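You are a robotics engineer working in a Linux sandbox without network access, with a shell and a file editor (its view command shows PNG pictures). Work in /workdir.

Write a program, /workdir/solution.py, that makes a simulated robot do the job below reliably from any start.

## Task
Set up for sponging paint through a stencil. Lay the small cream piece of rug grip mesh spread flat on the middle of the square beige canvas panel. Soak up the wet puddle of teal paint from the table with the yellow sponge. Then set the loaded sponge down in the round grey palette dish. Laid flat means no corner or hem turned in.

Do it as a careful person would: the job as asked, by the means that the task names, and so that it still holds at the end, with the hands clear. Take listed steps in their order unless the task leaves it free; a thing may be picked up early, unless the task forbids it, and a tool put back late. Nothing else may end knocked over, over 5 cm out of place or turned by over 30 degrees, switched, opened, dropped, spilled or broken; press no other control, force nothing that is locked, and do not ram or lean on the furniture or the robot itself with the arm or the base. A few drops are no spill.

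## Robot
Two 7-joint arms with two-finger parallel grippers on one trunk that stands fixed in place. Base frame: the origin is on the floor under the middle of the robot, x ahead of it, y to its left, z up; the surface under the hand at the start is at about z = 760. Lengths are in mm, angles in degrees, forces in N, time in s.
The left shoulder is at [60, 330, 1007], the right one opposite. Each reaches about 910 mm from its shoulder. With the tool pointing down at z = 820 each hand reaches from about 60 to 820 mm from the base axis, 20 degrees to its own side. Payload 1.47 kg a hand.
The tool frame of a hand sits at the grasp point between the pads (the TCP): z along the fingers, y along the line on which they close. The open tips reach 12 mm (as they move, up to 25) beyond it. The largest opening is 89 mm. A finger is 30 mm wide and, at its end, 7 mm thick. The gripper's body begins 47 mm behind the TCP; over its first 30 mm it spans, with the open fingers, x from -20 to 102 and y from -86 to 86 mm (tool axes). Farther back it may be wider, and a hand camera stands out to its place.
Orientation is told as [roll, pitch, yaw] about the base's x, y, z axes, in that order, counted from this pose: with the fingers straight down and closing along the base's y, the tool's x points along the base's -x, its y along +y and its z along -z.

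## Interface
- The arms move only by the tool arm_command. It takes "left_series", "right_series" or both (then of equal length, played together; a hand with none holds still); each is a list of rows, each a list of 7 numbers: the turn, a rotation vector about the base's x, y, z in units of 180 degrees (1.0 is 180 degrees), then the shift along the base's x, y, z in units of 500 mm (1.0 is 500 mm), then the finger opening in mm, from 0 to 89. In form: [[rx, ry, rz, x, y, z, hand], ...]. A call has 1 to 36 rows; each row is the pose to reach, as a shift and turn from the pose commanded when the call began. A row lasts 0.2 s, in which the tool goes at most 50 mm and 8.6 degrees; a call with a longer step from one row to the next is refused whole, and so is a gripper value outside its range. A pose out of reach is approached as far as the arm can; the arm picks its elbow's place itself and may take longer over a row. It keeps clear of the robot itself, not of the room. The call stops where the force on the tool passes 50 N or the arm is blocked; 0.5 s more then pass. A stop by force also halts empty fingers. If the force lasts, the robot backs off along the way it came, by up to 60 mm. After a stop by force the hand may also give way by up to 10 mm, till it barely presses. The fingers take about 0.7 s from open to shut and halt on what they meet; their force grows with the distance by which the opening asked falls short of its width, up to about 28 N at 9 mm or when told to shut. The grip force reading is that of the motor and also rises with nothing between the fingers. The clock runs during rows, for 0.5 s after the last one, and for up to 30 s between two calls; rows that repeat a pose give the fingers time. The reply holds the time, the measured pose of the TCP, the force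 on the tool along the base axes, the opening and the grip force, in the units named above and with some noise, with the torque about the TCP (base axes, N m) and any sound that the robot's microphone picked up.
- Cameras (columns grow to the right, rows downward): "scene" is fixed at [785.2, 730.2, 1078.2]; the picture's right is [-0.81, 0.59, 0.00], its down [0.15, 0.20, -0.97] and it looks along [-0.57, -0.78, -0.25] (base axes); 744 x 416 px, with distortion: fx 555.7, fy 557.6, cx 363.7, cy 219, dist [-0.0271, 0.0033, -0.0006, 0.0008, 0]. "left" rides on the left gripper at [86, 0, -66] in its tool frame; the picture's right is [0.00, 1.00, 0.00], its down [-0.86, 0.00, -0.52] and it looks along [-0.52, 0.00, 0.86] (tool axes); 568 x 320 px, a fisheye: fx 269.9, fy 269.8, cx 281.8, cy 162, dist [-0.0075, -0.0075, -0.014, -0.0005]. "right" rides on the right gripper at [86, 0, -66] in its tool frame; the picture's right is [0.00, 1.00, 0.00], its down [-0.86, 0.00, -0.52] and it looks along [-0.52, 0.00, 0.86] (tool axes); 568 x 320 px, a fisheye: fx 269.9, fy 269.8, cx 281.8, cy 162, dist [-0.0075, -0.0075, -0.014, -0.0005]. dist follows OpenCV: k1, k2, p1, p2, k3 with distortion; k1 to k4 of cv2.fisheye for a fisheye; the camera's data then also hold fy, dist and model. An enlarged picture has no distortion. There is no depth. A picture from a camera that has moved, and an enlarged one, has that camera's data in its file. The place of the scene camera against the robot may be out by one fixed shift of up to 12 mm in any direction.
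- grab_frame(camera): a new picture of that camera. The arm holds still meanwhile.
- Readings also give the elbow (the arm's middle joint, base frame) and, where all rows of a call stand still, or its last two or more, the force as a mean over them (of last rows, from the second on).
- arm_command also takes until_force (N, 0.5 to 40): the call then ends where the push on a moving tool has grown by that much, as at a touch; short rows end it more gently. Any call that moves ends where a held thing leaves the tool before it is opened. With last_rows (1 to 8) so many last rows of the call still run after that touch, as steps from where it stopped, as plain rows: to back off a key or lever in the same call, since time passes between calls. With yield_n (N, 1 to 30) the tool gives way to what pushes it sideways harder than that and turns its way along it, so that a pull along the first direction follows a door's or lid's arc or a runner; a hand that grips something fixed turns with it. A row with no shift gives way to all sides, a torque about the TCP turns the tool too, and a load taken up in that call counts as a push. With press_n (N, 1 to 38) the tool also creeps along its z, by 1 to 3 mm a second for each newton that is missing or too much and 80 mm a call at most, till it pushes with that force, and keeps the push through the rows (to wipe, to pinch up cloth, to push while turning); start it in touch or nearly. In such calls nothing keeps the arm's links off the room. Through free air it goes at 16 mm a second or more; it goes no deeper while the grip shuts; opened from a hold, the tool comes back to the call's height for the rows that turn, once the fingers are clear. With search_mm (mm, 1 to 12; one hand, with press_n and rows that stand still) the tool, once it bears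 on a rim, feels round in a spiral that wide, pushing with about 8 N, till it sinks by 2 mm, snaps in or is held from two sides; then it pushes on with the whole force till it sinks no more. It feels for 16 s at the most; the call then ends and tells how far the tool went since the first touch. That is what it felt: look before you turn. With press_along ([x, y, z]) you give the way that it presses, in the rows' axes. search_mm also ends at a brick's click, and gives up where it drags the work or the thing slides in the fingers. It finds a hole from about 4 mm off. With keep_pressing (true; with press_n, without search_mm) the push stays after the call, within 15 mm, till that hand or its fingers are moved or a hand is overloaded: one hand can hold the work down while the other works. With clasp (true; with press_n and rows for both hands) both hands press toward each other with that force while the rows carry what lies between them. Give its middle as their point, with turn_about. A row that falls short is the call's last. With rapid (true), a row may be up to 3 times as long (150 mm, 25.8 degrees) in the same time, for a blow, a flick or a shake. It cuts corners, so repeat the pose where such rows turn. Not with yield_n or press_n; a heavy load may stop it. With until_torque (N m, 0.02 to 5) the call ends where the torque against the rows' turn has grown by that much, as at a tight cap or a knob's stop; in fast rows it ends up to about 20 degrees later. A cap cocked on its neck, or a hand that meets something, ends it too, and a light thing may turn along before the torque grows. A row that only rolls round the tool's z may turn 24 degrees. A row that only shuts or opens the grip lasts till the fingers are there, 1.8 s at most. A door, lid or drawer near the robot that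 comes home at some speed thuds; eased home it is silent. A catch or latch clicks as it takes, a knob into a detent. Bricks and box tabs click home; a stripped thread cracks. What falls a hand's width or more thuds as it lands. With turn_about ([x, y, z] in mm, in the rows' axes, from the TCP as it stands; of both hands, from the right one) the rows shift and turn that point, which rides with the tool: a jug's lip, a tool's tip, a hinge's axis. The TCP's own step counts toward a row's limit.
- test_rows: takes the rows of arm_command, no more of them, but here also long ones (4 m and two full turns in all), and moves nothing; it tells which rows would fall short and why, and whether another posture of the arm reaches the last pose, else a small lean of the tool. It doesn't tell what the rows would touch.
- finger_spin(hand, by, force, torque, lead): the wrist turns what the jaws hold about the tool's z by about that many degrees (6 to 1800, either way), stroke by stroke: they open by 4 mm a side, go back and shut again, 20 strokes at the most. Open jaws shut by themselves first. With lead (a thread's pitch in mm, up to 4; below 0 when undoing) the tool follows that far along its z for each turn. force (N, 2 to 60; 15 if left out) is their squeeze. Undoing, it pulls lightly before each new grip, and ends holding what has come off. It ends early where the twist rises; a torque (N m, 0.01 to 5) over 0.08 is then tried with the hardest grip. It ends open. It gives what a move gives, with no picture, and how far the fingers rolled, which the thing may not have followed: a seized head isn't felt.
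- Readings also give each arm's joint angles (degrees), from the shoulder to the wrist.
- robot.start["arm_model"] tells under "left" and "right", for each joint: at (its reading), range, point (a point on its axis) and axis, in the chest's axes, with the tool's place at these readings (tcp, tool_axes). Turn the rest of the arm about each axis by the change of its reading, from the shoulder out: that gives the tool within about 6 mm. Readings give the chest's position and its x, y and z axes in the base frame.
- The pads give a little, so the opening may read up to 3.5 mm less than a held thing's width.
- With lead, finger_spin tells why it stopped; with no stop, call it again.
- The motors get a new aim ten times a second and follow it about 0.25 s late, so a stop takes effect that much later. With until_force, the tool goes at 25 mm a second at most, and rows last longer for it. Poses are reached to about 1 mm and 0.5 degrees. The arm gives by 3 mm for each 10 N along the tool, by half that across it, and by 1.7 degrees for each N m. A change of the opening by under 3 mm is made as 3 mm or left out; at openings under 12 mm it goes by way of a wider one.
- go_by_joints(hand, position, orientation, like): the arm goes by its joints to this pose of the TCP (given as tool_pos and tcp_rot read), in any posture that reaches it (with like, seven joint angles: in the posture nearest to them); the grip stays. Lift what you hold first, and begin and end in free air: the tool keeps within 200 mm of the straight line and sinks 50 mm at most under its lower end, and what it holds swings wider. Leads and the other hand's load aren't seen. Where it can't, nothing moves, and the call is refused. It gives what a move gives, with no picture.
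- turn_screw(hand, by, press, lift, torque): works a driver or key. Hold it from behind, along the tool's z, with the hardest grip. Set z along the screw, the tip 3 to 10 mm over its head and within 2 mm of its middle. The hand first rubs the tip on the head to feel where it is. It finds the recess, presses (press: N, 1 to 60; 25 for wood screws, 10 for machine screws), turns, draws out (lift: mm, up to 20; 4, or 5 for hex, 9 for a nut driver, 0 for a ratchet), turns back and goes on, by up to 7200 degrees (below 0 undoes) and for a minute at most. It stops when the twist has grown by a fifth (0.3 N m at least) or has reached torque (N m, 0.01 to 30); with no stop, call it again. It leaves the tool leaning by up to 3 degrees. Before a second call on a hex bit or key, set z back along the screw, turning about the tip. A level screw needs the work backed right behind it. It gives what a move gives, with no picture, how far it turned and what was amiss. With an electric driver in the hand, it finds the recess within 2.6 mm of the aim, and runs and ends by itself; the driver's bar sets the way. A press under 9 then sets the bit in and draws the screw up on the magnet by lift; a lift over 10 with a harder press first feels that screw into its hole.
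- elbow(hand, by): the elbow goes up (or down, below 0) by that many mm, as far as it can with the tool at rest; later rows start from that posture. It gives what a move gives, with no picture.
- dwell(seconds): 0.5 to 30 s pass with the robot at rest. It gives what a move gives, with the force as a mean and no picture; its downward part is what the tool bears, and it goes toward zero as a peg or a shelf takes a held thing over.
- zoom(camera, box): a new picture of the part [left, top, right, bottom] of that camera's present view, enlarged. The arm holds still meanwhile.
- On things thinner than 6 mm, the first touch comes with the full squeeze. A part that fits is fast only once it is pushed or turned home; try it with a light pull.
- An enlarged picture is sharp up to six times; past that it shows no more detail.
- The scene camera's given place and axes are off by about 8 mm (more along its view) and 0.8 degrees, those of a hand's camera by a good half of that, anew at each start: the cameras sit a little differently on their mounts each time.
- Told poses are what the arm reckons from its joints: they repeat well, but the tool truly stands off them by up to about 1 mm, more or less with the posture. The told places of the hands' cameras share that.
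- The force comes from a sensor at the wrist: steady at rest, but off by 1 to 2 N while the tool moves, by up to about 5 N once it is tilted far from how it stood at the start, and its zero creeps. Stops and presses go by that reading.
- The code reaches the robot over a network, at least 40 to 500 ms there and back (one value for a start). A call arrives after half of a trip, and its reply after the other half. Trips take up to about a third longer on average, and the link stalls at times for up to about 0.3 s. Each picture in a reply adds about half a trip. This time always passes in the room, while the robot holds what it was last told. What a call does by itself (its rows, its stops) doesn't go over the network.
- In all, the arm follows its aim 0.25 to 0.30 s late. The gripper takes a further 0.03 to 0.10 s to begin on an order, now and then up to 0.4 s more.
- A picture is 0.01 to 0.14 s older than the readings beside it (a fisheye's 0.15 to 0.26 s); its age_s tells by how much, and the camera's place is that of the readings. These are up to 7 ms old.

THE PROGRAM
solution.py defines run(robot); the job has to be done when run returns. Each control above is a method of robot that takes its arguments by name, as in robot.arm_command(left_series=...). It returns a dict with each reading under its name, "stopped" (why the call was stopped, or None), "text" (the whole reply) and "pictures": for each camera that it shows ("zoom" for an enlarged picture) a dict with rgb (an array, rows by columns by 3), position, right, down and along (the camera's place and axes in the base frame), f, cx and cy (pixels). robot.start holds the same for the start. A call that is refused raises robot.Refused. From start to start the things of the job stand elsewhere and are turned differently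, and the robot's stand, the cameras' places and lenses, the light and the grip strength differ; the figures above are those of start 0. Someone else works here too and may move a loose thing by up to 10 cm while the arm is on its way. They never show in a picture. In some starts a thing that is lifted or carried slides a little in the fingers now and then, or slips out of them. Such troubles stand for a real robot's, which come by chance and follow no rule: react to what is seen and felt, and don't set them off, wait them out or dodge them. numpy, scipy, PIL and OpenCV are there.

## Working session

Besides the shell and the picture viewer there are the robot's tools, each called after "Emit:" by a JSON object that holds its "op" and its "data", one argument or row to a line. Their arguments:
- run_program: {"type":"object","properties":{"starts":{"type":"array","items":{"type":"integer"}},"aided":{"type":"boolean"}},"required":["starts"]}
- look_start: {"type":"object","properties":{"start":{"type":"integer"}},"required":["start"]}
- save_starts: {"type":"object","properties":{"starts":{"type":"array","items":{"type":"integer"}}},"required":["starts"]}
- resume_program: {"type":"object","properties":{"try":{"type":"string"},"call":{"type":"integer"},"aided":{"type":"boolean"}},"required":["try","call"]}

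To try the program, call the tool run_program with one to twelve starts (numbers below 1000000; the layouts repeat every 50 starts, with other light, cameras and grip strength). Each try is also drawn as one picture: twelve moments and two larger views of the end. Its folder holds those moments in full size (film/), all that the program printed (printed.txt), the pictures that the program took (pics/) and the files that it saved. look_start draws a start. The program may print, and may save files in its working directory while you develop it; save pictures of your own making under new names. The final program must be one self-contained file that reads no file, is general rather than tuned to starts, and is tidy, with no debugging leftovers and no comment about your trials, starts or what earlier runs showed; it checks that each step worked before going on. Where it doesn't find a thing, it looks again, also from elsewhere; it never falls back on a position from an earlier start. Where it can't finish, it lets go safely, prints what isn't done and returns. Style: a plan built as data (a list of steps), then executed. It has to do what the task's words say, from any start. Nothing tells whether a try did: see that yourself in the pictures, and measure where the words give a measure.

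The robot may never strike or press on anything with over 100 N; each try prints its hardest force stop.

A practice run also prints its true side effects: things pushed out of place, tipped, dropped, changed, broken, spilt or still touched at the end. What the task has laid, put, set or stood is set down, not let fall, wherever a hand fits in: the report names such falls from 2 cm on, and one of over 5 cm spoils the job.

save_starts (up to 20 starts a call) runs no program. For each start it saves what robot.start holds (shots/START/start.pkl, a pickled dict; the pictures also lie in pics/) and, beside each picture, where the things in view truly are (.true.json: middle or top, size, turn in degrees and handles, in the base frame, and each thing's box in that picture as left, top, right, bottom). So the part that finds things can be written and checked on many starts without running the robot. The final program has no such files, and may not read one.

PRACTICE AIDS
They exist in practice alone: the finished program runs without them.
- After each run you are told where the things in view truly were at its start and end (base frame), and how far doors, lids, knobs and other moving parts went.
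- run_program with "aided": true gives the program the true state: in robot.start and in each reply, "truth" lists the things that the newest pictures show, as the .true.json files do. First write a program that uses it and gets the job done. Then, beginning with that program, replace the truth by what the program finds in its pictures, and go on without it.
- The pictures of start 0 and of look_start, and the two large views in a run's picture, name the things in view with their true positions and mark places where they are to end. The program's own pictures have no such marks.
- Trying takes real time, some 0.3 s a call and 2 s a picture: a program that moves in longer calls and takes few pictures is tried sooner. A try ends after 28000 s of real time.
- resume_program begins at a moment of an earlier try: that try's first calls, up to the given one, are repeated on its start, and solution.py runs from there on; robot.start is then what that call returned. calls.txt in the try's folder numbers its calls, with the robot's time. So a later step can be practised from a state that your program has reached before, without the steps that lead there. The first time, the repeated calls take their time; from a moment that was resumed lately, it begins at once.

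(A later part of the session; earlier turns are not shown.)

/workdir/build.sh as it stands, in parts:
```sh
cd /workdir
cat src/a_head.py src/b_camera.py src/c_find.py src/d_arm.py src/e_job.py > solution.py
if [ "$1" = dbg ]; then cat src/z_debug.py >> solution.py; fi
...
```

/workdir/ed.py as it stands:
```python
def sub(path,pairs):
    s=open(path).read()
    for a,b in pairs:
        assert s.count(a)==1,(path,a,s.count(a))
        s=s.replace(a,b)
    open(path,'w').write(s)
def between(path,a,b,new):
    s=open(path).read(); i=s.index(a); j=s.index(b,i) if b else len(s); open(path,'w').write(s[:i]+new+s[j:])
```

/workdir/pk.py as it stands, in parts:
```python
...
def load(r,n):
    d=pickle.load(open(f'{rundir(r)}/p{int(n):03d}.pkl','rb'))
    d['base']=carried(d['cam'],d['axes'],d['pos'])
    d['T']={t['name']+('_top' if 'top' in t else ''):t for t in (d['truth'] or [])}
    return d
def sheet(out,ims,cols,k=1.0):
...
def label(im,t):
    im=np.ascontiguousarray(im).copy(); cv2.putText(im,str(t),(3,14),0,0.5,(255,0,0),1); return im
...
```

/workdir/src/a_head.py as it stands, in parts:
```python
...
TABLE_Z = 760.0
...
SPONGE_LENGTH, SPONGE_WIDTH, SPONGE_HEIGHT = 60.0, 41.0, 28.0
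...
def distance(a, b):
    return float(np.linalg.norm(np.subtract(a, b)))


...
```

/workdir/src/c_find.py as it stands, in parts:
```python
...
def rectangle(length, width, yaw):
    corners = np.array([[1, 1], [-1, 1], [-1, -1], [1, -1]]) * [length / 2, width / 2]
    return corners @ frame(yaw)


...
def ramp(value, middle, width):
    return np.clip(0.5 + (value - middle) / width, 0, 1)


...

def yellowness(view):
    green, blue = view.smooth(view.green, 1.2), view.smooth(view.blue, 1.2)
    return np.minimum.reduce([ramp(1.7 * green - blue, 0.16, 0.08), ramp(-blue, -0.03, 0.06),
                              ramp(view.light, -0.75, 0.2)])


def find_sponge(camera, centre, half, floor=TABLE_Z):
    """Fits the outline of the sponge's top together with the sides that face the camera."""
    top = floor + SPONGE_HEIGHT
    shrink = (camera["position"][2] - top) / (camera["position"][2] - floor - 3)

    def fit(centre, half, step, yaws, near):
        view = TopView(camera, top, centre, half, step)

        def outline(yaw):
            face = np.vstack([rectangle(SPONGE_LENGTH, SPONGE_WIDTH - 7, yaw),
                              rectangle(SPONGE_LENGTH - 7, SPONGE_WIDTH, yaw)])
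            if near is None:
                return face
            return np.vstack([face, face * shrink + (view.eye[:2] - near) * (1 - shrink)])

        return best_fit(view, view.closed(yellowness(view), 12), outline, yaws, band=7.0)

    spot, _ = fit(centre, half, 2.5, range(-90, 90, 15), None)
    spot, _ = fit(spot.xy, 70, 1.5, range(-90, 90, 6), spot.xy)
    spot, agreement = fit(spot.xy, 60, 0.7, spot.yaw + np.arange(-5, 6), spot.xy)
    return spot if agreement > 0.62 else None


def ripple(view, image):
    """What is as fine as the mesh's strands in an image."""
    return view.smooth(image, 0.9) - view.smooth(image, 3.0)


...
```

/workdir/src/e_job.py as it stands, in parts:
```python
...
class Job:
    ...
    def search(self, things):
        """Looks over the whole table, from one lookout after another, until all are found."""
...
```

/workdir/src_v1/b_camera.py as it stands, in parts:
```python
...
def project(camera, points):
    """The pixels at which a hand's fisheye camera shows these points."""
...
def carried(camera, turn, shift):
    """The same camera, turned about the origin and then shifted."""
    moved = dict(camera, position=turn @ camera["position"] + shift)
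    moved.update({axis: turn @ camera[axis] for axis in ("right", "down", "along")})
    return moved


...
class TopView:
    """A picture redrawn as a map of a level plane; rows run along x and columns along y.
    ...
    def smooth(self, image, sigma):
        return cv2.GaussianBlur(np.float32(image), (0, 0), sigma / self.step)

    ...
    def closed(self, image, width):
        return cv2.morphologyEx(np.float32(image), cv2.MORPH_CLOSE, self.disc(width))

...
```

```bash
cd /workdir && cat src/z_debug.py src/y_fault.py faults.txt mkfault.py ed.py q8.py rep.py pk.py; ls runs; ls runs/013* | head -30
```

```text
# ---- development logging
_truth = {}
def _note(r):
    for t in (r.get('truth') or []):
        _truth[t['name'] + ('_top' if 'top' in t else '')] = t
_N = {'mesh': 'rug grip mesh', 'canvas': 'canvas panel', 'sponge': 'sponge', 'dish': 'palette'}
_play, _picture, _spot, _holds, _teal = Arm.play, Arm.picture, Job.spot, Arm.still_holds, teal_points
import pickle
_count = [0]
def play(self, rows, **o):
    r = _play(self, rows, **o)
    g = self.reading
    print(f"   {self.readings['time_s']} {self.name[0]} n{len(rows)} {o or ''} {g('tool_pos')} {g('tcp_rot')} F{g('ft_force')} gap {g('finger_gap')} gf {g('grasp_force')} j7 {g('joint angles')[6]} {(r or '')[:60]}")
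    if self.readings['time_s'] > 400: raise RuntimeError('dev time cap')
    return r
def picture(self):
    c = _picture(self); _note(self.readings); _count[0] += 1
    pickle.dump(dict(cam=c, axes=self.axes(), pos=self.position, load=self.load, name=self.name, truth=self.readings.get('truth'), gap=self.reading('finger_gap'), gf=self.reading('grasp_force')), open(f'p{_count[0]:03d}.pkl', 'wb'))
    m = _truth.get('rug grip mesh')
    extra = ''
    if m and self.load == 'mesh':
        extra = f"mesh {m['centre']} top {m['top_z']} low {[k[2] for k in m['own_corners']]}"
    if self.load == 'sponge' and 'sponge' in _truth:
        extra = f"sponge rel {((np.array(_truth['sponge']['centre']) - self.position) @ self.axes()).round(1)}"
    print(f"   PIC {_count[0]} {self.name} {extra}")
    return c
def spot(self, camera, thing, centre, half):
    f = _spot(self, camera, thing, centre, half)
    t = _truth.get(_N.get(thing))
    e = '' if not (f and t) else f"err {(f.xy - t['centre'][:2]).round(1)} top {t.get('top_z')}"
    print('   SPOT', thing, f and (f.xy.round(1).tolist(), round(f.yaw, 1), np.round(f.size, 2).tolist() if thing == 'mesh' else ''), e)
    return f
def holds(self, camera):
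    r = _holds(self, camera); print('   HOLDS', self.load, r); return r
def teal_points(camera, centre):
    r = _teal(camera, centre); print('   TEAL', len(r)); return r
Arm.play, Arm.picture, Job.spot, Arm.still_holds = play, picture, spot, holds

_run = run
def run(robot):
    import sys, io, builtins
    log = open('log.txt', 'w')
    def quiet(*a):
        builtins.print(*a, file=log, flush=True)
        if not str(a[0]).startswith('  ') and not str(a[0]).startswith('done'): builtins.print(*a)
    globals()['print'] = quiet
    _run(robot)


# ---- development fault injection
FAULT = {}
_fp, _survey, _pinch, _grip, _rm, _rs, _wipe, _carry = Arm.play, survey, pinch_mesh, grip_sponge, release_mesh, release_sponge, wipe, Job.carry
def _once(name):
    if name in FAULT:
        print('FAULT', name, FAULT[name]); return FAULT.pop(name)
def _drop(arm):
    o = arm.opening
    arm.fingers([o + 22] * 3); arm.fingers([o] * 3)
def survey(job):
    _survey(job)
    for thing, d in (_once('moved') or {}).items():
        job.places[thing] = job.places[thing]._replace(xy=job.places[thing].xy + d)
def pinch_mesh(job, arm, spot):
    d = _once('pinch_off')
    if d: spot = spot._replace(xy=spot.xy + np.array(d[:2]) @ frame(spot.yaw), yaw=spot.yaw + d[2])
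    _pinch(job, arm, spot)
def grip_sponge(job, arm, spot):
    d = _once('grip_off')
    if d: spot = spot._replace(xy=spot.xy + np.array(d[:2]) @ frame(spot.yaw), yaw=spot.yaw + d[2])
    h = _once('grip_high')
    global SPONGE_HANG
    SPONGE_HANG += h or 0
    try: _grip(job, arm, spot)
    finally: SPONGE_HANG -= h or 0
def release_mesh(job, arm):
    d = _once('lay_off')
    if d: arm.move(arm.position[:2] + d)
    h = _once('lay_low')
    job.felt_table -= h or 0
    _rm(job, arm)
def release_sponge(job, arm):
    d = _once('set_off')
    if d: arm.move(arm.position[:2] + d)
    _rs(job, arm)
def wipe(arm, paint):
    if _once('drop_over_puddle'):
        arm.move(paint.mean(0)); _drop(arm)
    _wipe(arm, paint)
def carry(self, arm, goal, yaw):
    d = _once('drop_' + arm.load)
    if d:
        arm.travel(goal + d, CARRY_Z[arm.load], yaw); _drop(arm)
    _carry(self, arm, goal, yaw)
Job.carry = carry
PLAN[0] = PLAN[0]._replace(do=survey)
_run0 = run
def run(robot):
    FAULT.update(FAULTS.get(tuple(int(round(v)) for v in robot.start['right_tool_pos']), {}))
    _run0(robot)
{22: {'moved': {'mesh': (70, 70), 'canvas': (-70, 70), 'sponge': (70, -70), 'dish': (-70, -70)}},
 23: {'moved': {'mesh': (-100, 0), 'canvas': (0, -100), 'sponge': (-100, 0), 'dish': (0, 100)}},
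 24: {'drop_mesh': (10, 75), 'drop_sponge': (0, -66)},
 25: {'pinch_off': (10, 22, 0), 'grip_off': (0, 30, 0)},
 26: {'lay_off': (0, -70), 'set_off': (50, 30)},
 27: {'lay_low': 10, 'drop_over_puddle': 1},
 28: {'pinch_off': (22, 0, 0), 'grip_high': 12},
 29: {'drop_mesh': (-20, 310), 'grip_off': (24, 0, 0)}}
import pickle,sys
F=eval(open('faults.txt').read())
T={tuple(int(round(v)) for v in pickle.load(open(f'shots/{k}/start.pkl','rb'))['right_tool_pos']):f for k,f in F.items()}
assert len(T)==len(F)
src=''.join(open(f'src/{n}.py').read() for n in('a_head','b_camera','c_find','d_arm','e_job','y_fault'))+f'FAULTS = {T}\n'+open('src/z_debug.py').read()
open('solution.py','w').write(src); compile(src,'s','exec')
def sub(path,pairs):
    s=open(path).read()
    for a,b in pairs:
        assert s.count(a)==1,(path,a,s.count(a))
        s=s.replace(a,b)
    open(path,'w').write(s)
def between(path,a,b,new):
    s=open(path).read(); i=s.index(a); j=s.index(b,i) if b else len(s); open(path,'w').write(s[:i]+new+s[j:])
exec(open('pk.py').read().split("if __name__")[0])
_bf=best_fit; last=[0]
def best_fit(*a,**k):
    r=_bf(*a,**k); last[:]=[r[1],r[0]]; return r
ims=[]
for n in (29,30,33,38,39,41):
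    d=pickle.load(open(f'runs/014_start26/p{n:03d}.pkl','rb')); c=carried(d['cam'],d['axes'],d['pos']); o=[]
    for fl in(760,769,775):
        find_sponge(c,np.array([440.,400]),140,fl); o.append((round(last[0],2),last[1].xy.round(),last[1].yaw))
    print(n,o); V=TopView(c,797,[464,412],70,0.7)
    ims+= [np.uint8(255*yellowness(V)),np.uint8(np.clip(128+400*(1.7*V.green-V.blue-0.16),0,255)),np.uint8(np.clip(128+800*(-V.blue+0.03),0,255))]
sheet('v/t.png',ims,9,0.8)
# agreement statistics: true sightings and best false ones
T=[];Fa=[]
for D in sorted(glob.glob('runs/013_*')):
    L=open(D+'/log.txt').read().splitlines(); seen=set()
    for l in L:
        w=l.split()
        if w[0]=='PIC': pic=int(w[1])
        if w[0]=='SPOT' and w[1]=='sponge' and w[2]!='None' and pic>2:
            d=pickle.load(open(f'{D}/p{pic:03d}.pkl','rb')); c=carried(d['cam'],d['axes'],d['pos']); xy=np.array(eval(l[l.index('['):l.index(']')+1]))
            find_sponge(c,xy,140,764 if xy[1]>250 else 760); T.append(round(last[0],2))
    for pic in(1,2):
        d=pickle.load(open(f'{D}/p{pic:03d}.pkl','rb')); c=carried(d['cam'],d['axes'],d['pos'])
        r=find_sponge(c,np.array([460,c['position'][1]]),np.array([270,440]))
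        if r:
            px=project(c,np.r_[r.xy,780]); m=np.zeros(c['clear'].shape,np.uint8); cv2.circle(m,tuple(np.int32(px)),38,1,-1); c['clear']=c['clear']&(m==0)
            find_sponge(c,np.array([460,c['position'][1]]),np.array([270,440]))
        Fa.append(round(last[0],2))
print(np.sort(T)); print(np.sort(Fa))
"""summary of runs: python3 rep.py RUN -> text + v/t.png (mesh check view, paint before / after, dish)"""
import re,os
exec(open('pk.py').read().split("if __name__")[0])
def top(c,xy,z,half=95,step=0.75):
    v=TopView(c,z,xy,half,step)
    px=project(c,np.dstack([v.xy,np.full(v.xy.shape[:2],float(z))])).astype(np.float32)
    im=cv2.remap(c['rgb'],px,None,cv2.INTER_CUBIC); im[~v.seen]//=2
    return im
ims=[]
dirs=sorted(sum([glob.glob(f'runs/{int(a):03d}_*') for a in sys.argv[1:]],[]),key=lambda p:(p[5:8],int(p.split('start')[1])))
for D in dirs:
    L=open(D+'/log.txt').read().splitlines(); pic=0; teal=[]; mesh=[]; pud=None; dish=None; spo=None; j7=[]; gaps=[]; errs={}
    for l in L:
        w=l.split()
        if w[0]=='PIC': pic=int(w[1])
        if w[0]=='TEAL': teal.append((pic,int(w[1])))
        if ' j7 ' in l: j7.append(abs(float(l.split(' j7 ')[1].split()[0])))
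        if 'press_n' in l: gaps.append(l.split(' gap ')[1].split()[0])
        if w[0]=='SPOT' and w[2]!='None':
            v=eval(l[l.index('('):l.rindex(')')+1].replace('np.float32','').replace('np.float64',''))
            if w[1]=='mesh': mesh.append((pic,v))
            if w[1]=='puddle': pud=v[0]
            if w[1]=='dish': dish=(pic,v[0])
    def cam(n):
        d=pickle.load(open(f'{D}/p{n:03d}.pkl','rb')); return carried(d['cam'],d['axes'],d['pos'])
    print(D[5:],'j7max',max(j7),'pinch',gaps,'teal',[t[1] for t in teal],'spread',[m[1][2] if not isinstance(m[1][2],float) else round(m[1][2],2) for m in mesh[2:]],'none',sum('SPOT' in l and l.split()[2]=='None' for l in L[14:]),[l for l in L if l.startswith('setback') or l.startswith('not')])
    row=[np.zeros((5,5,3),np.uint8)]*5
    if mesh: row[0]=label(top(cam(mesh[-1][0]),mesh[-1][1][0],765),D[5:])
    if len(teal)>2: row[1:4]=[top(cam(teal[k][0]),pud,760) for k in(0,-2,-1)]
    if dish: row[4]=top(cam(dish[0]),dish[1],778)
    ims+=row
sheet('v/t.png',ims,10 if len(dirs)>4 else 5,0.75 if len(dirs)>4 else 1)
import pickle,sys,time
exec(''.join(open(f'src/{n}.py').read() for n in('a_head','b_camera','c_find','d_arm')))
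np.set_printoptions(precision=2,suppress=True,linewidth=200)
import glob
def rundir(r): return glob.glob(f'runs/{int(r):03d}_*')[0]
def load(r,n):
    d=pickle.load(open(f'{rundir(r)}/p{int(n):03d}.pkl','rb'))
    d['base']=carried(d['cam'],d['axes'],d['pos'])
    d['T']={t['name']+('_top' if 'top' in t else ''):t for t in (d['truth'] or [])}
    return d
def sheet(out,ims,cols,k=1.0):
    h=max(i.shape[0] for i in ims); w=max(i.shape[1] for i in ims); L=[]
    for im in ims:
        if im.ndim==2: im=np.dstack([im]*3)
        t=np.zeros((h,w,3),np.uint8); t[:im.shape[0],:im.shape[1]]=im; L.append(t)
    while len(L)%cols: L.append(np.zeros((h,w,3),np.uint8))
    S=np.vstack([np.hstack(L[i:i+cols]) for i in range(0,len(L),cols)])
    if k!=1: S=cv2.resize(S,None,fx=k,fy=k,interpolation=cv2.INTER_AREA if k<1 else cv2.INTER_CUBIC)
    cv2.imwrite(out,S[...,::-1])
def label(im,t):
    im=np.ascontiguousarray(im).copy(); cv2.putText(im,str(t),(3,14),0,0.5,(255,0,0),1); return im
if __name__=='__main__':
    ims=[]
    for a in sys.argv[2:]:
        r,n=a.split(':')
        for k in n.split(','): ims.append(label(load(r,k)['cam']['rgb'],f'{r}:{k}'))
    sheet('v/t.png',ims,int(sys.argv[1]))
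003_start0
004_start0
005_start0
006_start0
007_start1
008_start2
009_start0
010_start0
011_start0
011_start1
011_start2
011_start3
012_start10
012_start11
012_start12
012_start13
012_start4
012_start5
012_start6
012_start7
012_start8
012_start9
013_start14
013_start15
013_start16
013_start17
013_start18
013_start19
013_start20
013_start21
014_start22
014_start23
014_start24
014_start25
014_start26
014_start27
014_start28
014_start29
runs/013_start14:
calls.txt
film
film.png
log.txt
p001.pkl
p002.pkl
p003.pkl
p004.pkl
p005.pkl
p006.pkl
p007.pkl
p008.pkl
p009.pkl
p010.pkl
p011.pkl
p012.pkl
p013.pkl
p014.pkl
p015.pkl
p016.pkl
p017.pkl
p018.pkl
p019.pkl
p020.pkl
p021.pkl
p022.pkl
pics
printed.txt
solution.py
```

```bash
cd /workdir && cat > g1.py <<'E'
import glob,re,numpy as np
for D in sorted(glob.glob('runs/01[1-4]_*')):
    L=open(D+'/log.txt').read().splitlines(); on=False; g=[]; e=[]
    for l in L:
        m=re.search(r'gap ([\d.]+) gf (-?[\d.]+)',l)
        if m:
            gap,gf=map(float,m.groups())
            if 30<gap<34.5: g.append(gf)
    if g: print(D[5:],len(g),'min',min(g),'p10',np.percentile(g,10).round(1),'med',np.median(g),'max',max(g))
E
python3 g1.py; grep -n -A28 "FAULT grip_high" runs/014_start28/log.txt | cut -c1-190; grep -n "FAULT grip_off" -A14 runs/014_start25/log.txt | cut -c1-190
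```

```text
011_start0 42 min 3.2 p10 3.7 med 4.35 max 5.0
011_start1 31 min 3.7 p10 4.0 med 4.5 max 5.4
011_start3 26 min 3.4 p10 3.6 med 4.05 max 4.6
012_start10 42 min 3.6 p10 3.9 med 4.5 max 5.4
012_start11 42 min 3.6 p10 3.9 med 4.4 max 5.3
012_start12 26 min 3.5 p10 3.7 med 4.1 max 4.9
012_start13 42 min 3.3 p10 3.7 med 4.3 max 5.1
012_start4 42 min 3.4 p10 3.8 med 4.25 max 4.9
012_start5 42 min 3.5 p10 3.7 med 4.3 max 5.0
012_start6 42 min 2.8 p10 3.2 med 3.9 max 4.8
012_start7 42 min 3.4 p10 3.7 med 4.4 max 5.2
012_start8 42 min 3.0 p10 3.7 med 4.2 max 6.5
012_start9 42 min 3.3 p10 3.5 med 4.1 max 5.1
013_start14 45 min 3.1 p10 3.6 med 4.1 max 4.9
013_start15 44 min 3.3 p10 4.0 med 4.4 max 5.3
013_start16 45 min 3.6 p10 4.0 med 4.6 max 5.3
013_start17 29 min 3.2 p10 3.4 med 4.1 max 4.9
013_start18 43 min 3.3 p10 3.8 med 4.3 max 5.2
013_start19 43 min 3.4 p10 3.6 med 4.3 max 5.1
013_start20 45 min 3.6 p10 3.9 med 4.3 max 5.3
013_start21 43 min 3.5 p10 3.7 med 4.2 max 5.2
014_start22 45 min 3.5 p10 3.7 med 4.3 max 5.2
014_start23 44 min 3.1 p10 3.4 med 4.2 max 4.9
014_start24 37 min 0.0 p10 0.3 med 4.3 max 5.9
014_start25 51 min 0.1 p10 3.0 med 3.9 max 4.7
014_start26 44 min 3.0 p10 3.4 med 4.15 max 5.0
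014_start27 53 min 0.0 p10 3.5 med 4.7 max 5.6
014_start28 45 min 1.0 p10 3.9 med 4.5 max 5.5
014_start29 1 min 0.1 p10 0.1 med 0.1 max 0.1
91:FAULT grip_high 12
92-   87.0 l n3  [322.1, -204.2, 836.4] [0.0, 0.0, -14.2] F[0.1, -0.3, 0.0] gap 58.0 gf 0.0 j7 -126.7 
93-   88.3 l n3  [322.1, -204.8, 809.7] [0.0, 0.0, -14.2] F[0.2, -0.1, 0.1] gap 58.0 gf 0.0 j7 -126.2 
94-   90.1 l n4  [321.7, -204.6, 810.2] [0.0, 0.0, -14.2] F[0.3, 0.0, 2.1] gap 29.2 gf 2.4 j7 -126.2 
95-   91.2 l n2  [321.5, -204.4, 831.1] [0.0, 0.0, -14.2] F[0.2, -0.1, -0.4] gap 29.2 gf 1.6 j7 -126.3 
96-   PIC 19 left sponge rel [-1.4  0.8 38.1]
97-   HOLDS sponge True
98-done: pick up the sponge
99-   93.6 l n5  [426.3, -153.3, 832.0] [0.1, 0.0, 1.5] F[0.2, 0.0, -0.1] gap 32.4 gf 1.0 j7 -123.2 
100-   PIC 20 left sponge rel [-0.7  0.2 38. ]
101-   HOLDS sponge False
102-setback: soak up the puddle: the sponge is not in the left hand
103-   PIC 21 left sponge rel [-0.7  0.2 38. ]
104-   HOLDS sponge False
105-   95.5 l n1  [425.6, -153.0, 869.6] [0.0, -0.1, 1.5] F[0.5, 0.2, -0.2] gap 32.4 gf 1.1 j7 -124.0 
106-   97.7 l n1  [426.8, -154.0, 910.6] [-0.2, -0.2, 1.4] F[0.1, -0.2, 0.0] gap 88.3 gf 0.1 j7 -124.0 
107-   PIC 22 left 
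108-   SPOT sponge ([422.5, -146.6], -4.0, '') err [-0.5 -0.6] top 788.0
109-   99.1 l n2  [423.5, -146.5, 838.8] [-0.2, 0.2, -3.7] F[0.8, 0.1, 0.5] gap 88.3 gf 0.1 j7 -128.7 
110-   PIC 23 left 
111-   SPOT sponge ([421.5, -145.9], -3.0, '') err [-1.5  0.1] top 788.0
112-   100.6 l n3  [420.4, -145.3, 837.7] [0.0, 0.2, -3.2] F[0.2, -0.1, -0.2] gap 57.6 gf 0.1 j7 -127.9 
113-   102.1 l n4  [420.9, -145.6, 796.9] [0.3, -0.2, -3.2] F[0.0, -0.3, 0.0] gap 57.6 gf 0.0 j7 -126.9 
114-   103.7 l n4  [420.7, -146.0, 798.3] [0.2, -0.3, -3.2] F[-0.3, 0.1, 2.4] gap 31.2 gf 5.4 j7 -126.9 
115-   105.0 l n3  [419.9, -145.5, 830.8] [0.0, 0.2, -3.2] F[0.3, 0.1, -0.1] gap 31.2 gf 3.9 j7 -128.3 
116-   PIC 24 left sponge rel [-3.2  0.7 25.8]
117-   HOLDS sponge True
118-done: pick up the sponge
119-   106.0 l n1  [426.3, -153.2, 831.4] [0.3, -0.2, 1.5] F[-0.1, -0.3, -0.1] gap 31.2 gf 4.1 j7 -123.6 
90:FAULT grip_off (0, 30, 0)
91-   82.2 l n3  [288.5, -159.4, 838.2] [0.0, 0.1, -7.8] F[-0.3, 0.5, 0.3] gap 58.0 gf 0.0 j7 -116.3 
92-   83.9 l n4  [287.9, -161.2, 800.1] [-0.4, -0.1, -7.8] F[-0.4, 0.2, 5.2] gap 58.8 gf 1.0 j7 -114.8 
93-   85.0 l n1  [288.9, -159.8, 798.0] [-0.4, -0.2, -7.9] F[-0.7, -0.2, 6.3] gap 59.2 gf 1.7 j7 -114.9 
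94-   86.8 l n4  [288.8, -161.6, 799.5] [-0.5, -0.7, -8.2] F[-1.2, -1.9, 8.9] gap 32.8 gf 1.6 j7 -114.6 
95-   88.1 l n3  [288.4, -156.7, 826.7] [0.7, 0.3, -7.8] F[-0.2, 0.5, 0.2] gap 31.5 gf 0.1 j7 -115.7 
96-   89.1 l n1  [289.0, -162.2, 831.9] [0.2, 0.3, -8.3] F[-0.1, 0.1, -0.3] gap 31.5 gf 0.1 j7 -116.2 
97-   PIC 19 left sponge rel [  0.7 -14.3  57.9]
98-   HOLDS sponge False
99-setback: pick up the sponge: the sponge is not in the left hand
100-   PIC 20 left sponge rel [  0.7 -14.3  57.9]
101-   HOLDS sponge False
102-   91.6 l n1  [289.2, -162.5, 869.1] [0.0, -0.1, -8.3] F[-0.1, 0.7, 0.0] gap 31.5 gf 0.1 j7 -117.0 
103-   93.1 l n1  [288.3, -161.8, 909.6] [-0.2, 0.0, -8.3] F[0.0, 0.7, -0.2] gap 88.8 gf 0.0 j7 -118.2 
104-   PIC 21 left 
```

```bash
cd /workdir && cp -r src src_v2 && cat > e7.py <<'E'
from ed import *
sub('src/c_find.py',[("ramp(view.light, -0.75, 0.2)])","ramp(view.light, -1.1, 0.2)])"),
 ("return spot if agreement > 0.62 else None","return spot if agreement > 0.5 else None")])
E
python3 e7.py && python3 q8.py
```

```text
29 [(np.float32(0.61), array([473., 423.]), 54.0), (np.float32(0.73), array([470., 418.]), 59.0), (np.float32(0.8), array([468., 414.]), 63.0)]
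30 [(np.float32(0.46), array([467., 417.]), 61.0), (np.float32(0.53), array([467., 414.]), 63.0), (np.float32(0.55), array([467., 411.]), 63.0)]
33 [(np.float32(0.58), array([470., 418.]), 54.0), (np.float32(0.7), array([469., 421.]), 68.0), (np.float32(0.8), array([467., 415.]), 65.0)]
38 [(np.float32(0.7), array([471., 419.]), 59.0), (np.float32(0.78), array([467., 415.]), 58.0), (np.float32(0.81), array([465., 412.]), 59.0)]
39 [(np.float32(0.37), array([479., 431.]), 55.0), (np.float32(0.43), array([467., 415.]), 56.0), (np.float32(0.52), array([467., 414.]), 57.0)]
41 [(np.float32(0.52), array([481., 440.]), -20.0), (np.float32(0.54), array([468., 417.]), 55.0), (np.float32(0.62), array([466., 414.]), 57.0)]
[0.77 0.81 0.83 0.83 0.84 0.85 0.86 0.87 0.87 0.87 0.88 0.88 0.88 0.89 0.91 0.91 0.91 0.92 0.92 0.92 0.93 0.93 0.94 0.94]
[0. 0. 0. 0. 0. 0. 0. 0. 0. 0. 0. 0. 0. 0. 0. 0.]
```

View /workdir/v/t.png

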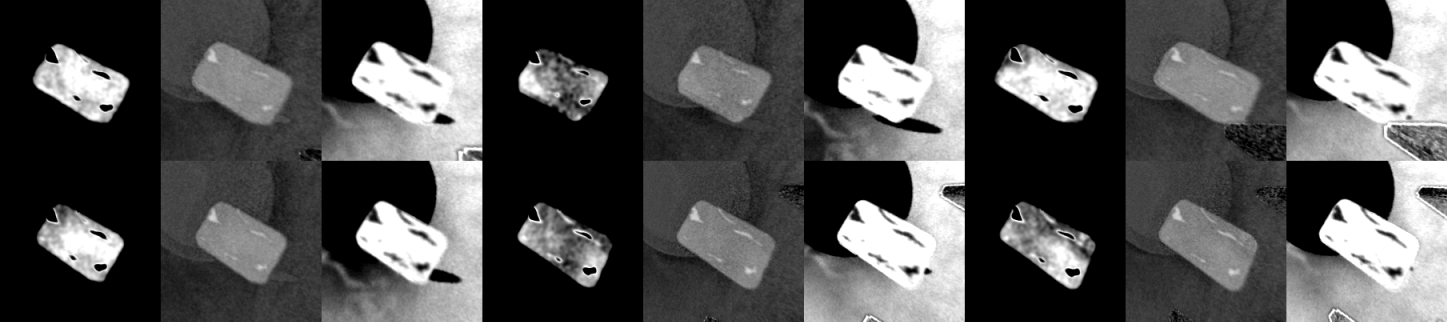

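```bash
cd /workdir && python3 pk.py 3 14:1 >/dev/null; cat > g2.py <<'E'
exec(open('pk.py').read().split("if __name__")[0])
ims=[]
for n in (29,30,33,38,39,41):
    d=pickle.load(open(f'runs/014_start26/p{n:03d}.pkl','rb')); ims.append(label(d['cam']['rgb'],n))
    c=carried(d['cam'],d['axes'],d['pos']);V=TopView(c,797,[464,412],12,0.7)
    print(n,d['pos'],[np.percentile(i,[5,50,95]) for i in (V.light,V.green,V.blue)],[ (t['name'],t.get('centre'),t.get('top_z')) for t in d['truth'] if t['name'] in('sponge','palette')])
sheet('v/u.png',ims,3,0.8)
E
python3 g2.py
```

```text
29 [420.8 385.8 908.9] [array([-0.1 , -0.04,  0.07]), array([0.02, 0.03, 0.07]), array([-0.17, -0.15, -0.06])] [('sponge', [464.0, 412.0, 790.0], 816.0), ('palette', None, None), ('palette', [420.0, 387.0, 769.0], None)]
30 [470.9 415.8 910.4] [array([-0.42, -0.36, -0.29]), array([-0.05, -0.03,  0.07]), array([-0.24, -0.21, -0.04])] [('sponge', [464.0, 412.0, 790.0], 816.0), ('palette', None, None), ('palette', [420.0, 387.0, 769.0], None)]
33 [422.1 385.5 871.3] [array([-0.08, -0.03,  0.03]), array([0.02, 0.03, 0.06]), array([-0.17, -0.15, -0.07])] [('sponge', [464.0, 412.0, 790.0], 816.0), ('palette', None, None), ('palette', [420.0, 387.0, 769.0], None)]
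38 [468.7 415.  910. ] [array([-0.1 , -0.02,  0.03]), array([0.  , 0.02, 0.09]), array([-0.19, -0.16, -0.03])] [('sponge', [464.0, 412.0, 790.0], 816.0), ('palette', None, None), ('palette', [420.0, 387.0, 769.0], None)]
39 [468.1 418.9 838.1] [array([-0.36, -0.29, -0.24]), array([-0.05, -0.03,  0.01]), array([-0.24, -0.21, -0.12])] [('sponge', [464.0, 412.0, 790.0], 816.0), ('palette', None, None), ('palette', [420.0, 387.0, 769.0], None)]
41 [464.9 410.2 837.6] [array([-0.33, -0.24, -0.09]), array([-0.04, -0.02,  0.03]), array([-0.23, -0.2 , -0.12])] [('sponge', [464.0, 412.0, 790.0], 816.0), ('palette', None, None), ('palette', [420.0, 387.0, 769.0], None)]
```

View /workdir/v/u.png

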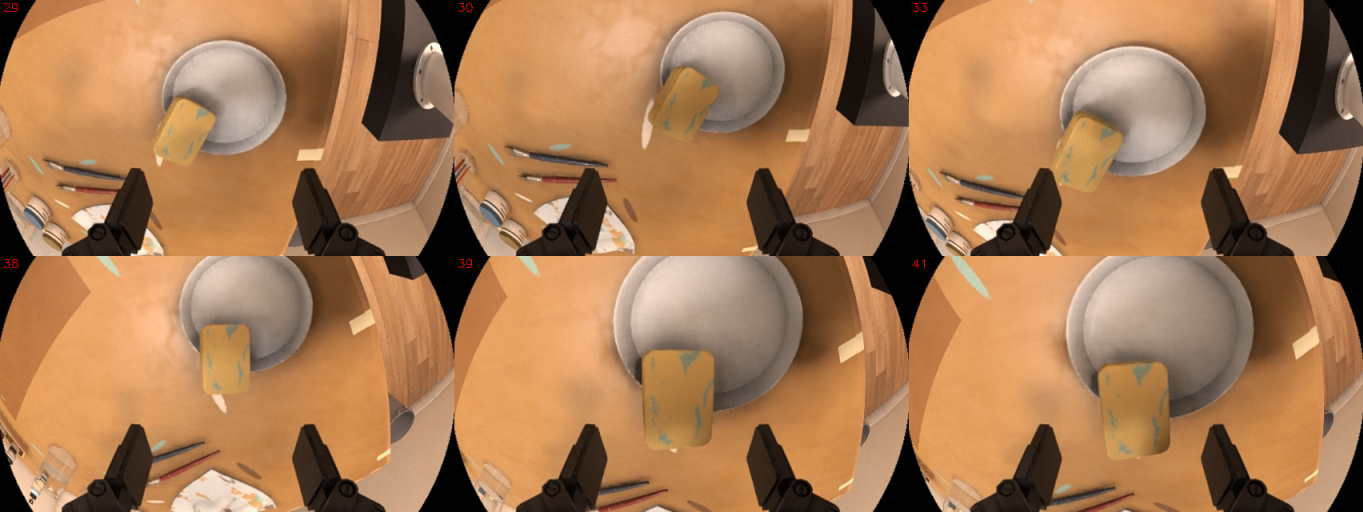

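```bash
cd /workdir && cp src_v2/c_find.py src/c_find.py && cat > g3.py <<'E'
exec(open('pk.py').read().split("if __name__")[0])
for D in sorted(glob.glob('runs/01[2-4]_*')):
    L=open(D+'/log.txt').read().splitlines(); S=[];B=[];Li=[]
    for l in L:
        w=l.split()
        if w[0]=='PIC': pic=int(w[1])
        if w[0]=='SPOT' and w[1]=='sponge' and w[2]!='None':
            d=pickle.load(open(f'{D}/p{pic:03d}.pkl','rb')); c=carried(d['cam'],d['axes'],d['pos']); xy=np.array(eval(l[l.index('['):l.index(']')+1]))
            V=TopView(c,790,xy,120,1.0); y=V.smooth(1.7*V.green-V.blue,1.2); b=V.smooth(V.blue,1.2); r=np.linalg.norm(V.xy-xy,axis=-1)
            S.append(np.percentile(y[r<15],30)); m=(r>60)&V.seen&(b<0.03)&(V.light>-0.75); B.append(np.percentile(y[m],99)); Li.append(np.median(V.light[r<15]))
    print(D[5:],'sponge',np.array(S),'table99',np.array(B),'light',np.round(min(Li),2) if Li else '')
E
python3 g3.py
```

```text
012_start10 sponge [0.29 0.3  0.27 0.26 0.24] table99 [0.06 0.06 0.07 0.07 0.09] light -0.04
012_start11 sponge [0.28 0.28 0.28 0.26 0.25] table99 [0.06 0.06 0.08 0.08 0.13] light -0.09
012_start12 sponge [0.19 0.19 0.22 0.21 0.2 ] table99 [0.03 0.03 0.01 0.01 0.03] light 0.01
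012_start13 sponge [0.26 0.26 0.26 0.25 0.2 ] table99 [0.07 0.07 0.04 0.05 0.09] light -0.43
012_start4 sponge [0.25 0.25 0.25 0.26 0.24] table99 [0.06 0.06 0.04 0.04 0.03] light -0.05
012_start5 sponge [0.24 0.25 0.24 0.25 0.24] table99 [0.04 0.03 0.03 0.04 0.06] light 0.02
012_start6 sponge [0.29 0.3  0.27 0.26 0.23] table99 [0.07 0.07 0.05 0.05 0.09] light -0.23
012_start7 sponge [0.23 0.22 0.24 0.23 0.18] table99 [0.06 0.06 0.01 0.02 0.06] light -0.35
012_start8 sponge [0.25 0.26 0.27 0.26 0.23] table99 [0.05 0.05 0.06 0.07 0.07] light -0.02
012_start9 sponge [0.23 0.23 0.24 0.25 0.2 ] table99 [0.05 0.05 0.03 0.04 0.07] light -0.36
013_start14 sponge [0.27 0.28 0.26 0.26 0.24] table99 [0.06 0.06 0.07 0.08 0.09] light -0.06
013_start15 sponge [0.23 0.24 0.25 0.25 0.21] table99 [0.08 0.06 0.05 0.05 0.09] light -0.34
013_start16 sponge [0.28 0.29 0.27 0.24] table99 [0.07 0.08 0.09 0.08] light -0.25
013_start17 sponge [0.26 0.26 0.27 0.26 0.24] table99 [0.11 0.11 0.06 0.07 0.1 ] light -0.29
013_start18 sponge [0.31 0.31 0.25 0.25 0.22] table99 [0.06 0.06 0.04 0.03 0.06] light 0.03
013_start19 sponge [0.38 0.38 0.41 0.22 0.2 ] table99 [0.09 0.09 0.09 0.07 0.07] light -0.44
013_start20 sponge [0.25 0.25 0.27 0.26 0.24] table99 [0.1  0.1  0.07 0.08 0.09] light -0.02
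013_start21 sponge [0.26 0.26 0.23 0.23 0.22] table99 [0.04 0.04 0.14 0.05 0.06] light -0.09
014_start22 sponge [0.25 0.25 0.26 0.25 0.27 0.22] table99 [0.09 0.09 0.05 0.07 0.08 0.08] light -0.4
014_start23 sponge [0.3  0.31 0.26 0.27 0.27 0.23] table99 [0.07 0.07 0.09 0.05 0.07 0.15] light -0.32
014_start24 sponge [0.22 0.22 0.24 0.24 0.21 0.19 0.2  0.2 ] table99 [0.07 0.07 0.05 0.04 0.08 0.09 0.09 0.09] light -0.73
014_start25 sponge [0.28 0.28 0.28 0.27 0.28 0.28 0.27 0.23] table99 [0.13 0.13 0.05 0.07 0.06 0.05 0.06 0.11] light -0.24
014_start26 sponge [0.24 0.25 0.21 0.2  0.17 0.22 0.2  0.17 0.17 0.17 0.16 0.17 0.2  0.18 0.17 0.17 0.17 0.21 0.19 0.17 0.17 0.17 0.16 0.16 0.2  0.17 0.2  0.17 0.21 0.17 0.2  0.18 0.17 0.17 0.17 0.17 0.2  0.17 0.17
 0.17] table99 [ 0.04  0.05 -0.01 -0.01  0.02  0.13  0.03  0.    0.01  0.01  0.01  0.01  0.04  0.01  0.01  0.03  0.01  0.17  0.03  0.01  0.01  0.01  0.01  0.01  0.03  0.01  0.14  0.    0.17  0.01  0.03  0.    0.01
  0.01  0.01  0.01  0.04  0.01  0.01  0.01] light -0.27
014_start27 sponge [0.22 0.22 0.24 0.24 0.24 0.24 0.22] table99 [0.07 0.07 0.04 0.06 0.05 0.06 0.09] light -0.3
014_start28 sponge [0.28 0.28 0.27 0.25 0.27 0.25 0.24] table99 [0.05 0.05 0.06 0.08 0.07 0.08 0.11] light -0.35
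014_start29 sponge [0.25 0.26] table99 [0.05 0.05] light 0.15
```

```bash
cd /workdir && cat > e7.py <<'E'
from ed import *
sub('src/c_find.py',[("ramp(view.light, -0.75, 0.2)])","ramp(view.light, -1.0, 0.2)])"),
 ("ramp(1.7 * green - blue, 0.16, 0.08)","ramp(1.7 * green - blue, 0.135, 0.08)"),
 ("return spot if agreement > 0.62 else None","return spot if agreement > 0.55 else None")])
E
python3 e7.py && cat > q9.py <<'E'
exec(open('pk.py').read().split("if __name__")[0])
from multiprocessing import Pool
cv2.setNumThreads(1)
_bf=best_fit; last=[0]
def best_fit(*a,**k):
    r=_bf(*a,**k); last[:]=[r[1],r[0]]; return r
def one(D):
    L=open(D+'/log.txt').read().splitlines(); T=[];E=[];Fa=[]
    for l in L:
        w=l.split()
        if w[0]=='PIC': pic=int(w[1])
        if w[0]=='SPOT' and w[1]=='sponge' and w[2]!='None' and pic>2 and pic<36:
            d=pickle.load(open(f'{D}/p{pic:03d}.pkl','rb')); c=carried(d['cam'],d['axes'],d['pos']); xy=np.array(eval(l[l.index('['):l.index(']')+1]))
            tr=[t for t in d['truth'] or [] if t['name']=='sponge']
            fl=tr[0]['centre'][2]-14 if tr else (764 if xy[1]>250 else 760)
            find_sponge(c,xy,140,fl); T.append(round(float(last[0]),2)); E.append(distance(last[1].xy,tr[0]['centre'][:2] if tr else xy))
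    for pic in(1,2):
        d=pickle.load(open(f'{D}/p{pic:03d}.pkl','rb')); c=carried(d['cam'],d['axes'],d['pos'])
        r=find_sponge(c,np.array([460,c['position'][1]]),np.array([270,440]))
        if r:
            T.append(round(float(last[0]),2))
            px=project(c,np.r_[r.xy,780]); m=np.zeros(c['clear'].shape,np.uint8); cv2.circle(m,tuple(np.int32(px)),38,1,-1); c['clear']=c['clear']&(m==0)
            find_sponge(c,np.array([460,c['position'][1]]),np.array([270,440]))
        Fa.append(round(float(last[0]),2))
    return D[5:],'true',T,'err',np.round(E,1).tolist(),'false',Fa
with Pool(4) as p:
    for r in p.map(one,sorted(glob.glob('runs/01[1-4]_*'))): print(*r)
E
python3 q9.py
```

```text
011_start0 true [0.79, 0.81, 0.89, 0.65, 0.57] err [0.5, 0.6, 2.5] false [0.0, 0.25]
011_start1 true [0.7, 0.71, 0.85, 0.86, 0.92, 0.83] err [2.6, 2.0, 2.6, 1.2, 3.5] false [0.0, 0.0]
011_start2 true [0.87, 0.87, 0.94, 0.84, 0.85] err [3.0, 3.0, 2.6] false [0.0, 0.0]
011_start3 true [0.82, 0.84, 0.9, 0.71, 0.88] err [1.3, 1.6, 1.4] false [0.0, 0.0]
012_start10 true [0.8, 0.82, 0.89, 0.67, 0.77] err [2.6, 3.4, 2.4] false [0.0, 0.31]
012_start11 true [0.74, 0.76, 0.85, 0.59, 0.72] err [1.1, 0.1, 3.2] false [0.0, 0.0]
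012_start12 true [0.89, 0.87, 0.92, 0.66, 0.78] err [1.1, 1.1, 0.5] false [0.0, 0.0]
012_start13 true [0.85, 0.86, 0.86, 0.73, 0.86] err [1.4, 1.4, 0.9] false [0.0, 0.0]
012_start4 true [0.86, 0.85, 0.91, 0.73, 0.73] err [1.4, 1.5, 3.1] false [0.32, 0.0]
012_start5 true [0.82, 0.82, 0.93, 0.82, 0.77] err [1.3, 0.9, 1.1] false [0.0, 0.0]
012_start6 true [0.83, 0.81, 0.9, 0.77, 0.77] err [2.5, 1.7, 2.5] false [0.0, 0.31]
012_start7 true [0.88, 0.86, 0.9, 0.84, 0.83] err [1.3, 1.7, 2.2] false [0.0, 0.0]
012_start8 true [0.84, 0.83, 0.86, 0.86, 0.84] err [1.7, 1.5, 2.2] false [0.0, 0.0]
012_start9 true [0.79, 0.8, 0.89, 0.81, 0.8] err [5.1, 3.0, 3.2] false [0.0, 0.0]
013_start14 true [0.79, 0.87, 0.89, 0.66, 0.81] err [1.7, 1.1, 0.9] false [0.0, 0.0]
013_start15 true [0.82, 0.91, 0.91, 0.81, 0.88] err [0.0, 0.0, 0.3] false [0.0, 0.0]
013_start16 true [0.73, 0.76, 0.88, 0.66] err [0.5, 0.4, 0.1] false [0.0, 0.0]
013_start17 true [0.84, 0.84, 0.89, 0.71, 0.69] err [0.0, 0.0, 0.3] false [0.0, 0.0]
013_start18 true [0.8, 0.85, 0.91, 0.79, 0.76] err [0.8, 0.8, 0.3] false [0.0, 0.3]
013_start19 true [0.8, 0.84, 0.92, 0.76, 0.76] err [0.3, 0.1, 0.0] false [0.29, 0.0]
013_start20 true [0.8, 0.82, 0.91, 0.85, 0.72] err [0.7, 0.7, 0.4] false [0.0, 0.0]
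013_start21 true [0.8, 0.85, 0.9, 0.77, 0.78] err [0.8, 0.8, 0.2] false [0.0, 0.0]
014_start22 true [0.81, 0.82, 0.8, 0.87, 0.88, 0.64] err [0.8, 1.8, 1.3, 3.7] false [0.0, 0.0]
014_start23 true [0.86, 0.82, 0.83, 0.84, 0.56, 0.67] err [2.3, 1.7, 2.6, 2.3] false [0.0, 0.25]
014_start24 true [0.87, 0.89, 0.89, 0.89, 0.83, 0.92, 0.9, 0.81] err [1.6, 0.9, 2.9, 2.5, 5.7, 1.7] false [0.0, 0.0]
014_start25 true [0.77, 0.79, 0.76, 0.77, 0.79, 0.86, 0.72, 0.62] err [0.5, 0.2, 0.9, 0.7, 0.5, 1.3] false [0.0, 0.0]
014_start26 true [0.91, 0.91, 0.85, 0.83, 0.89] err [1.7, 0.9, 3.8] false [0.0, 0.0]
014_start27 true [0.83, 0.87, 0.87, 0.84, 0.89, 0.79, 0.74] err [0.9, 2.9, 0.6, 0.5, 0.9] false [0.0, 0.0]
014_start28 true [0.75, 0.78, 0.8, 0.85, 0.85, 0.59, 0.65] err [1.1, 1.6, 0.8, 1.5, 4.1] false [0.0, 0.0]
014_start29 true [0.81, 0.87] err [] false [0.0, 0.0]
```

```bash
cd /workdir && cp src_v2/c_find.py src/c_find.py && cat > e7.py <<'E'
from ed import *
between('src/c_find.py','def yellowness','def ripple','''def yellowness(view, least=0.16):
    green, blue = view.smooth(view.green, 1.2), view.smooth(view.blue, 1.2)
    return np.minimum.reduce([ramp(1.7 * green - blue, least, 0.08), ramp(-blue, -0.03, 0.06),
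                              ramp(view.light, -0.9, 0.2)])


def find_sponge(camera, centre, half, floor=TABLE_Z):
    """Fits the outline of the sponge's top together with the sides that face the camera."""
    top = floor + SPONGE_HEIGHT
    shrink = (camera["position"][2] - top) / (camera["position"][2] - floor - 3)

    def fit(centre, half, step, yaws, near):
        view = TopView(camera, top, centre, half, step)

        def outline(yaw):
            face = np.vstack([rectangle(SPONGE_LENGTH, SPONGE_WIDTH - 7, yaw),
                              rectangle(SPONGE_LENGTH - 7, SPONGE_WIDTH, yaw)])
            if near is None:
                return face
            return np.vstack([face, face * shrink + (view.eye[:2] - near) * (1 - shrink)])

        fits = [best_fit(view, view.closed(yellowness(view, least), 12), outline, yaws, band=7.0)
                for least in (0.12, 0.16)]
        return max(fits, key=lambda fit: fit[1])

    spot, _ = fit(centre, half, 2.5, range(-90, 90, 15), None)
    spot, _ = fit(spot.xy, 70, 1.5, range(-90, 90, 6), spot.xy)
    spot, agreement = fit(spot.xy, 60, 0.7, spot.yaw + np.arange(-5, 6), spot.xy)
    return spot if agreement > 0.58 else None


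''')
s=open('q9.py').read().replace("r=_bf(*a,**k); last[:]=[r[1],r[0]]; return r","r=_bf(*a,**k); H.append(r); b=max(H[-2:],key=lambda r:r[1]); last[:]=[b[1],b[0]]; return r").replace("last=[0]","last=[0]; H=[]").replace("pic<36","pic<45")
open('q9.py','w').write(s)
E
python3 e7.py && python3 q9.py
```

```text
011_start0 true [0.84, 0.86, 0.92, 0.79, 0.63] err [0.7, 0.7, 2.5] false [0.0, 0.29]
011_start1 true [0.76, 0.77, 0.87, 0.87, 0.93, 0.9] err [3.2, 1.8, 2.4, 1.2, 3.6] false [0.0, 0.0]
011_start2 true [0.91, 0.9, 0.94, 0.86, 0.88] err [3.4, 3.0, 2.6] false [0.0, 0.0]
011_start3 true [0.87, 0.87, 0.92, 0.82, 0.91] err [1.1, 1.4, 2.0] false [0.0, 0.0]
012_start10 true [0.85, 0.87, 0.92, 0.79, 0.83] err [2.6, 2.8, 2.4] false [0.0, 0.32]
012_start11 true [0.81, 0.82, 0.89, 0.73, 0.79] err [0.6, 0.5, 3.2] false [0.0, 0.0]
012_start12 true [0.9, 0.88, 0.92, 0.73, 0.79] err [0.7, 0.7, 0.8] false [0.0, 0.0]
012_start13 true [0.89, 0.88, 0.9, 0.8, 0.91] err [1.3, 1.0, 1.0] false [0.0, 0.0]
012_start4 true [0.9, 0.89, 0.93, 0.8, 0.81] err [1.4, 1.5, 3.1] false [0.32, 0.0]
012_start5 true [0.87, 0.86, 0.94, 0.85, 0.85] err [1.3, 0.9, 1.1] false [0.0, 0.0]
012_start6 true [0.88, 0.86, 0.92, 0.84, 0.83] err [2.5, 2.4, 2.6] false [0.0, 0.33]
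012_start7 true [0.92, 0.9, 0.89, 0.9, 0.83] err [1.4, 1.7, 2.2] false [0.0, 0.0]
012_start8 true [0.89, 0.88, 0.9, 0.9, 0.87] err [1.7, 1.5, 2.2] false [0.0, 0.0]
012_start9 true [0.86, 0.86, 0.9, 0.88, 0.85] err [4.6, 2.7, 2.5] false [0.0, 0.0]
013_start14 true [0.83, 0.9, 0.91, 0.77, 0.87] err [0.6, 0.3, 0.5] false [0.0, 0.0]
013_start15 true [0.88, 0.94, 0.94, 0.88, 0.89] err [0.0, 0.0, 0.3] false [0.0, 0.0]
013_start16 true [0.78, 0.82, 0.91, 0.73] err [0.0, 0.0, 0.1] false [0.0, 0.0]
013_start17 true [0.88, 0.87, 0.92, 0.75, 0.81] err [0.0, 0.0, 0.3] false [0.0, 0.0]
013_start18 true [0.85, 0.89, 0.93, 0.84, 0.83] err [0.2, 0.1, 0.3] false [0.0, 0.32]
013_start19 true [0.83, 0.87, 0.92, 0.82, 0.81] err [0.3, 0.3, 0.3] false [0.32, 0.0]
013_start20 true [0.86, 0.87, 0.93, 0.91, 0.82] err [0.0, 0.0, 0.4] false [0.0, 0.0]
013_start21 true [0.85, 0.89, 0.92, 0.82, 0.85] err [0.6, 0.1, 0.3] false [0.0, 0.0]
014_start22 true [0.86, 0.87, 0.85, 0.9, 0.91, 0.75] err [0.8, 1.8, 1.9, 4.0] false [0.0, 0.0]
014_start23 true [0.91, 0.87, 0.88, 0.87, 0.73, 0.75] err [2.3, 2.3, 2.9, 2.5] false [0.0, 0.29]
014_start24 true [0.91, 0.9, 0.9, 0.9, 0.83, 0.93, 0.9, 0.82] err [1.6, 1.0, 2.9, 2.5, 5.7, 1.5] false [0.0, 0.0]
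014_start25 true [0.82, 0.84, 0.81, 0.82, 0.84, 0.89, 0.77, 0.75] err [0.5, 0.2, 0.9, 0.2, 0.4, 1.5] false [0.0, 0.0]
014_start26 true [0.92, 0.9, 0.86, 0.75, 0.89, 0.89, 0.89, 0.9, 0.83, 0.92] err [1.7, 0.9, 3.7, 2.7, 1.3, 2.8, 2.2, 3.0] false [0.0, 0.0]
014_start27 true [0.87, 0.9, 0.88, 0.86, 0.91, 0.84, 0.83] err [0.9, 2.4, 0.4, 0.5, 0.9] false [0.0, 0.0]
014_start28 true [0.81, 0.83, 0.85, 0.88, 0.89, 0.76, 0.73] err [0.4, 1.6, 0.6, 1.5, 3.2] false [0.0, 0.0]
014_start29 true [0.85, 0.87] err [] false [0.0, 0.0]
```

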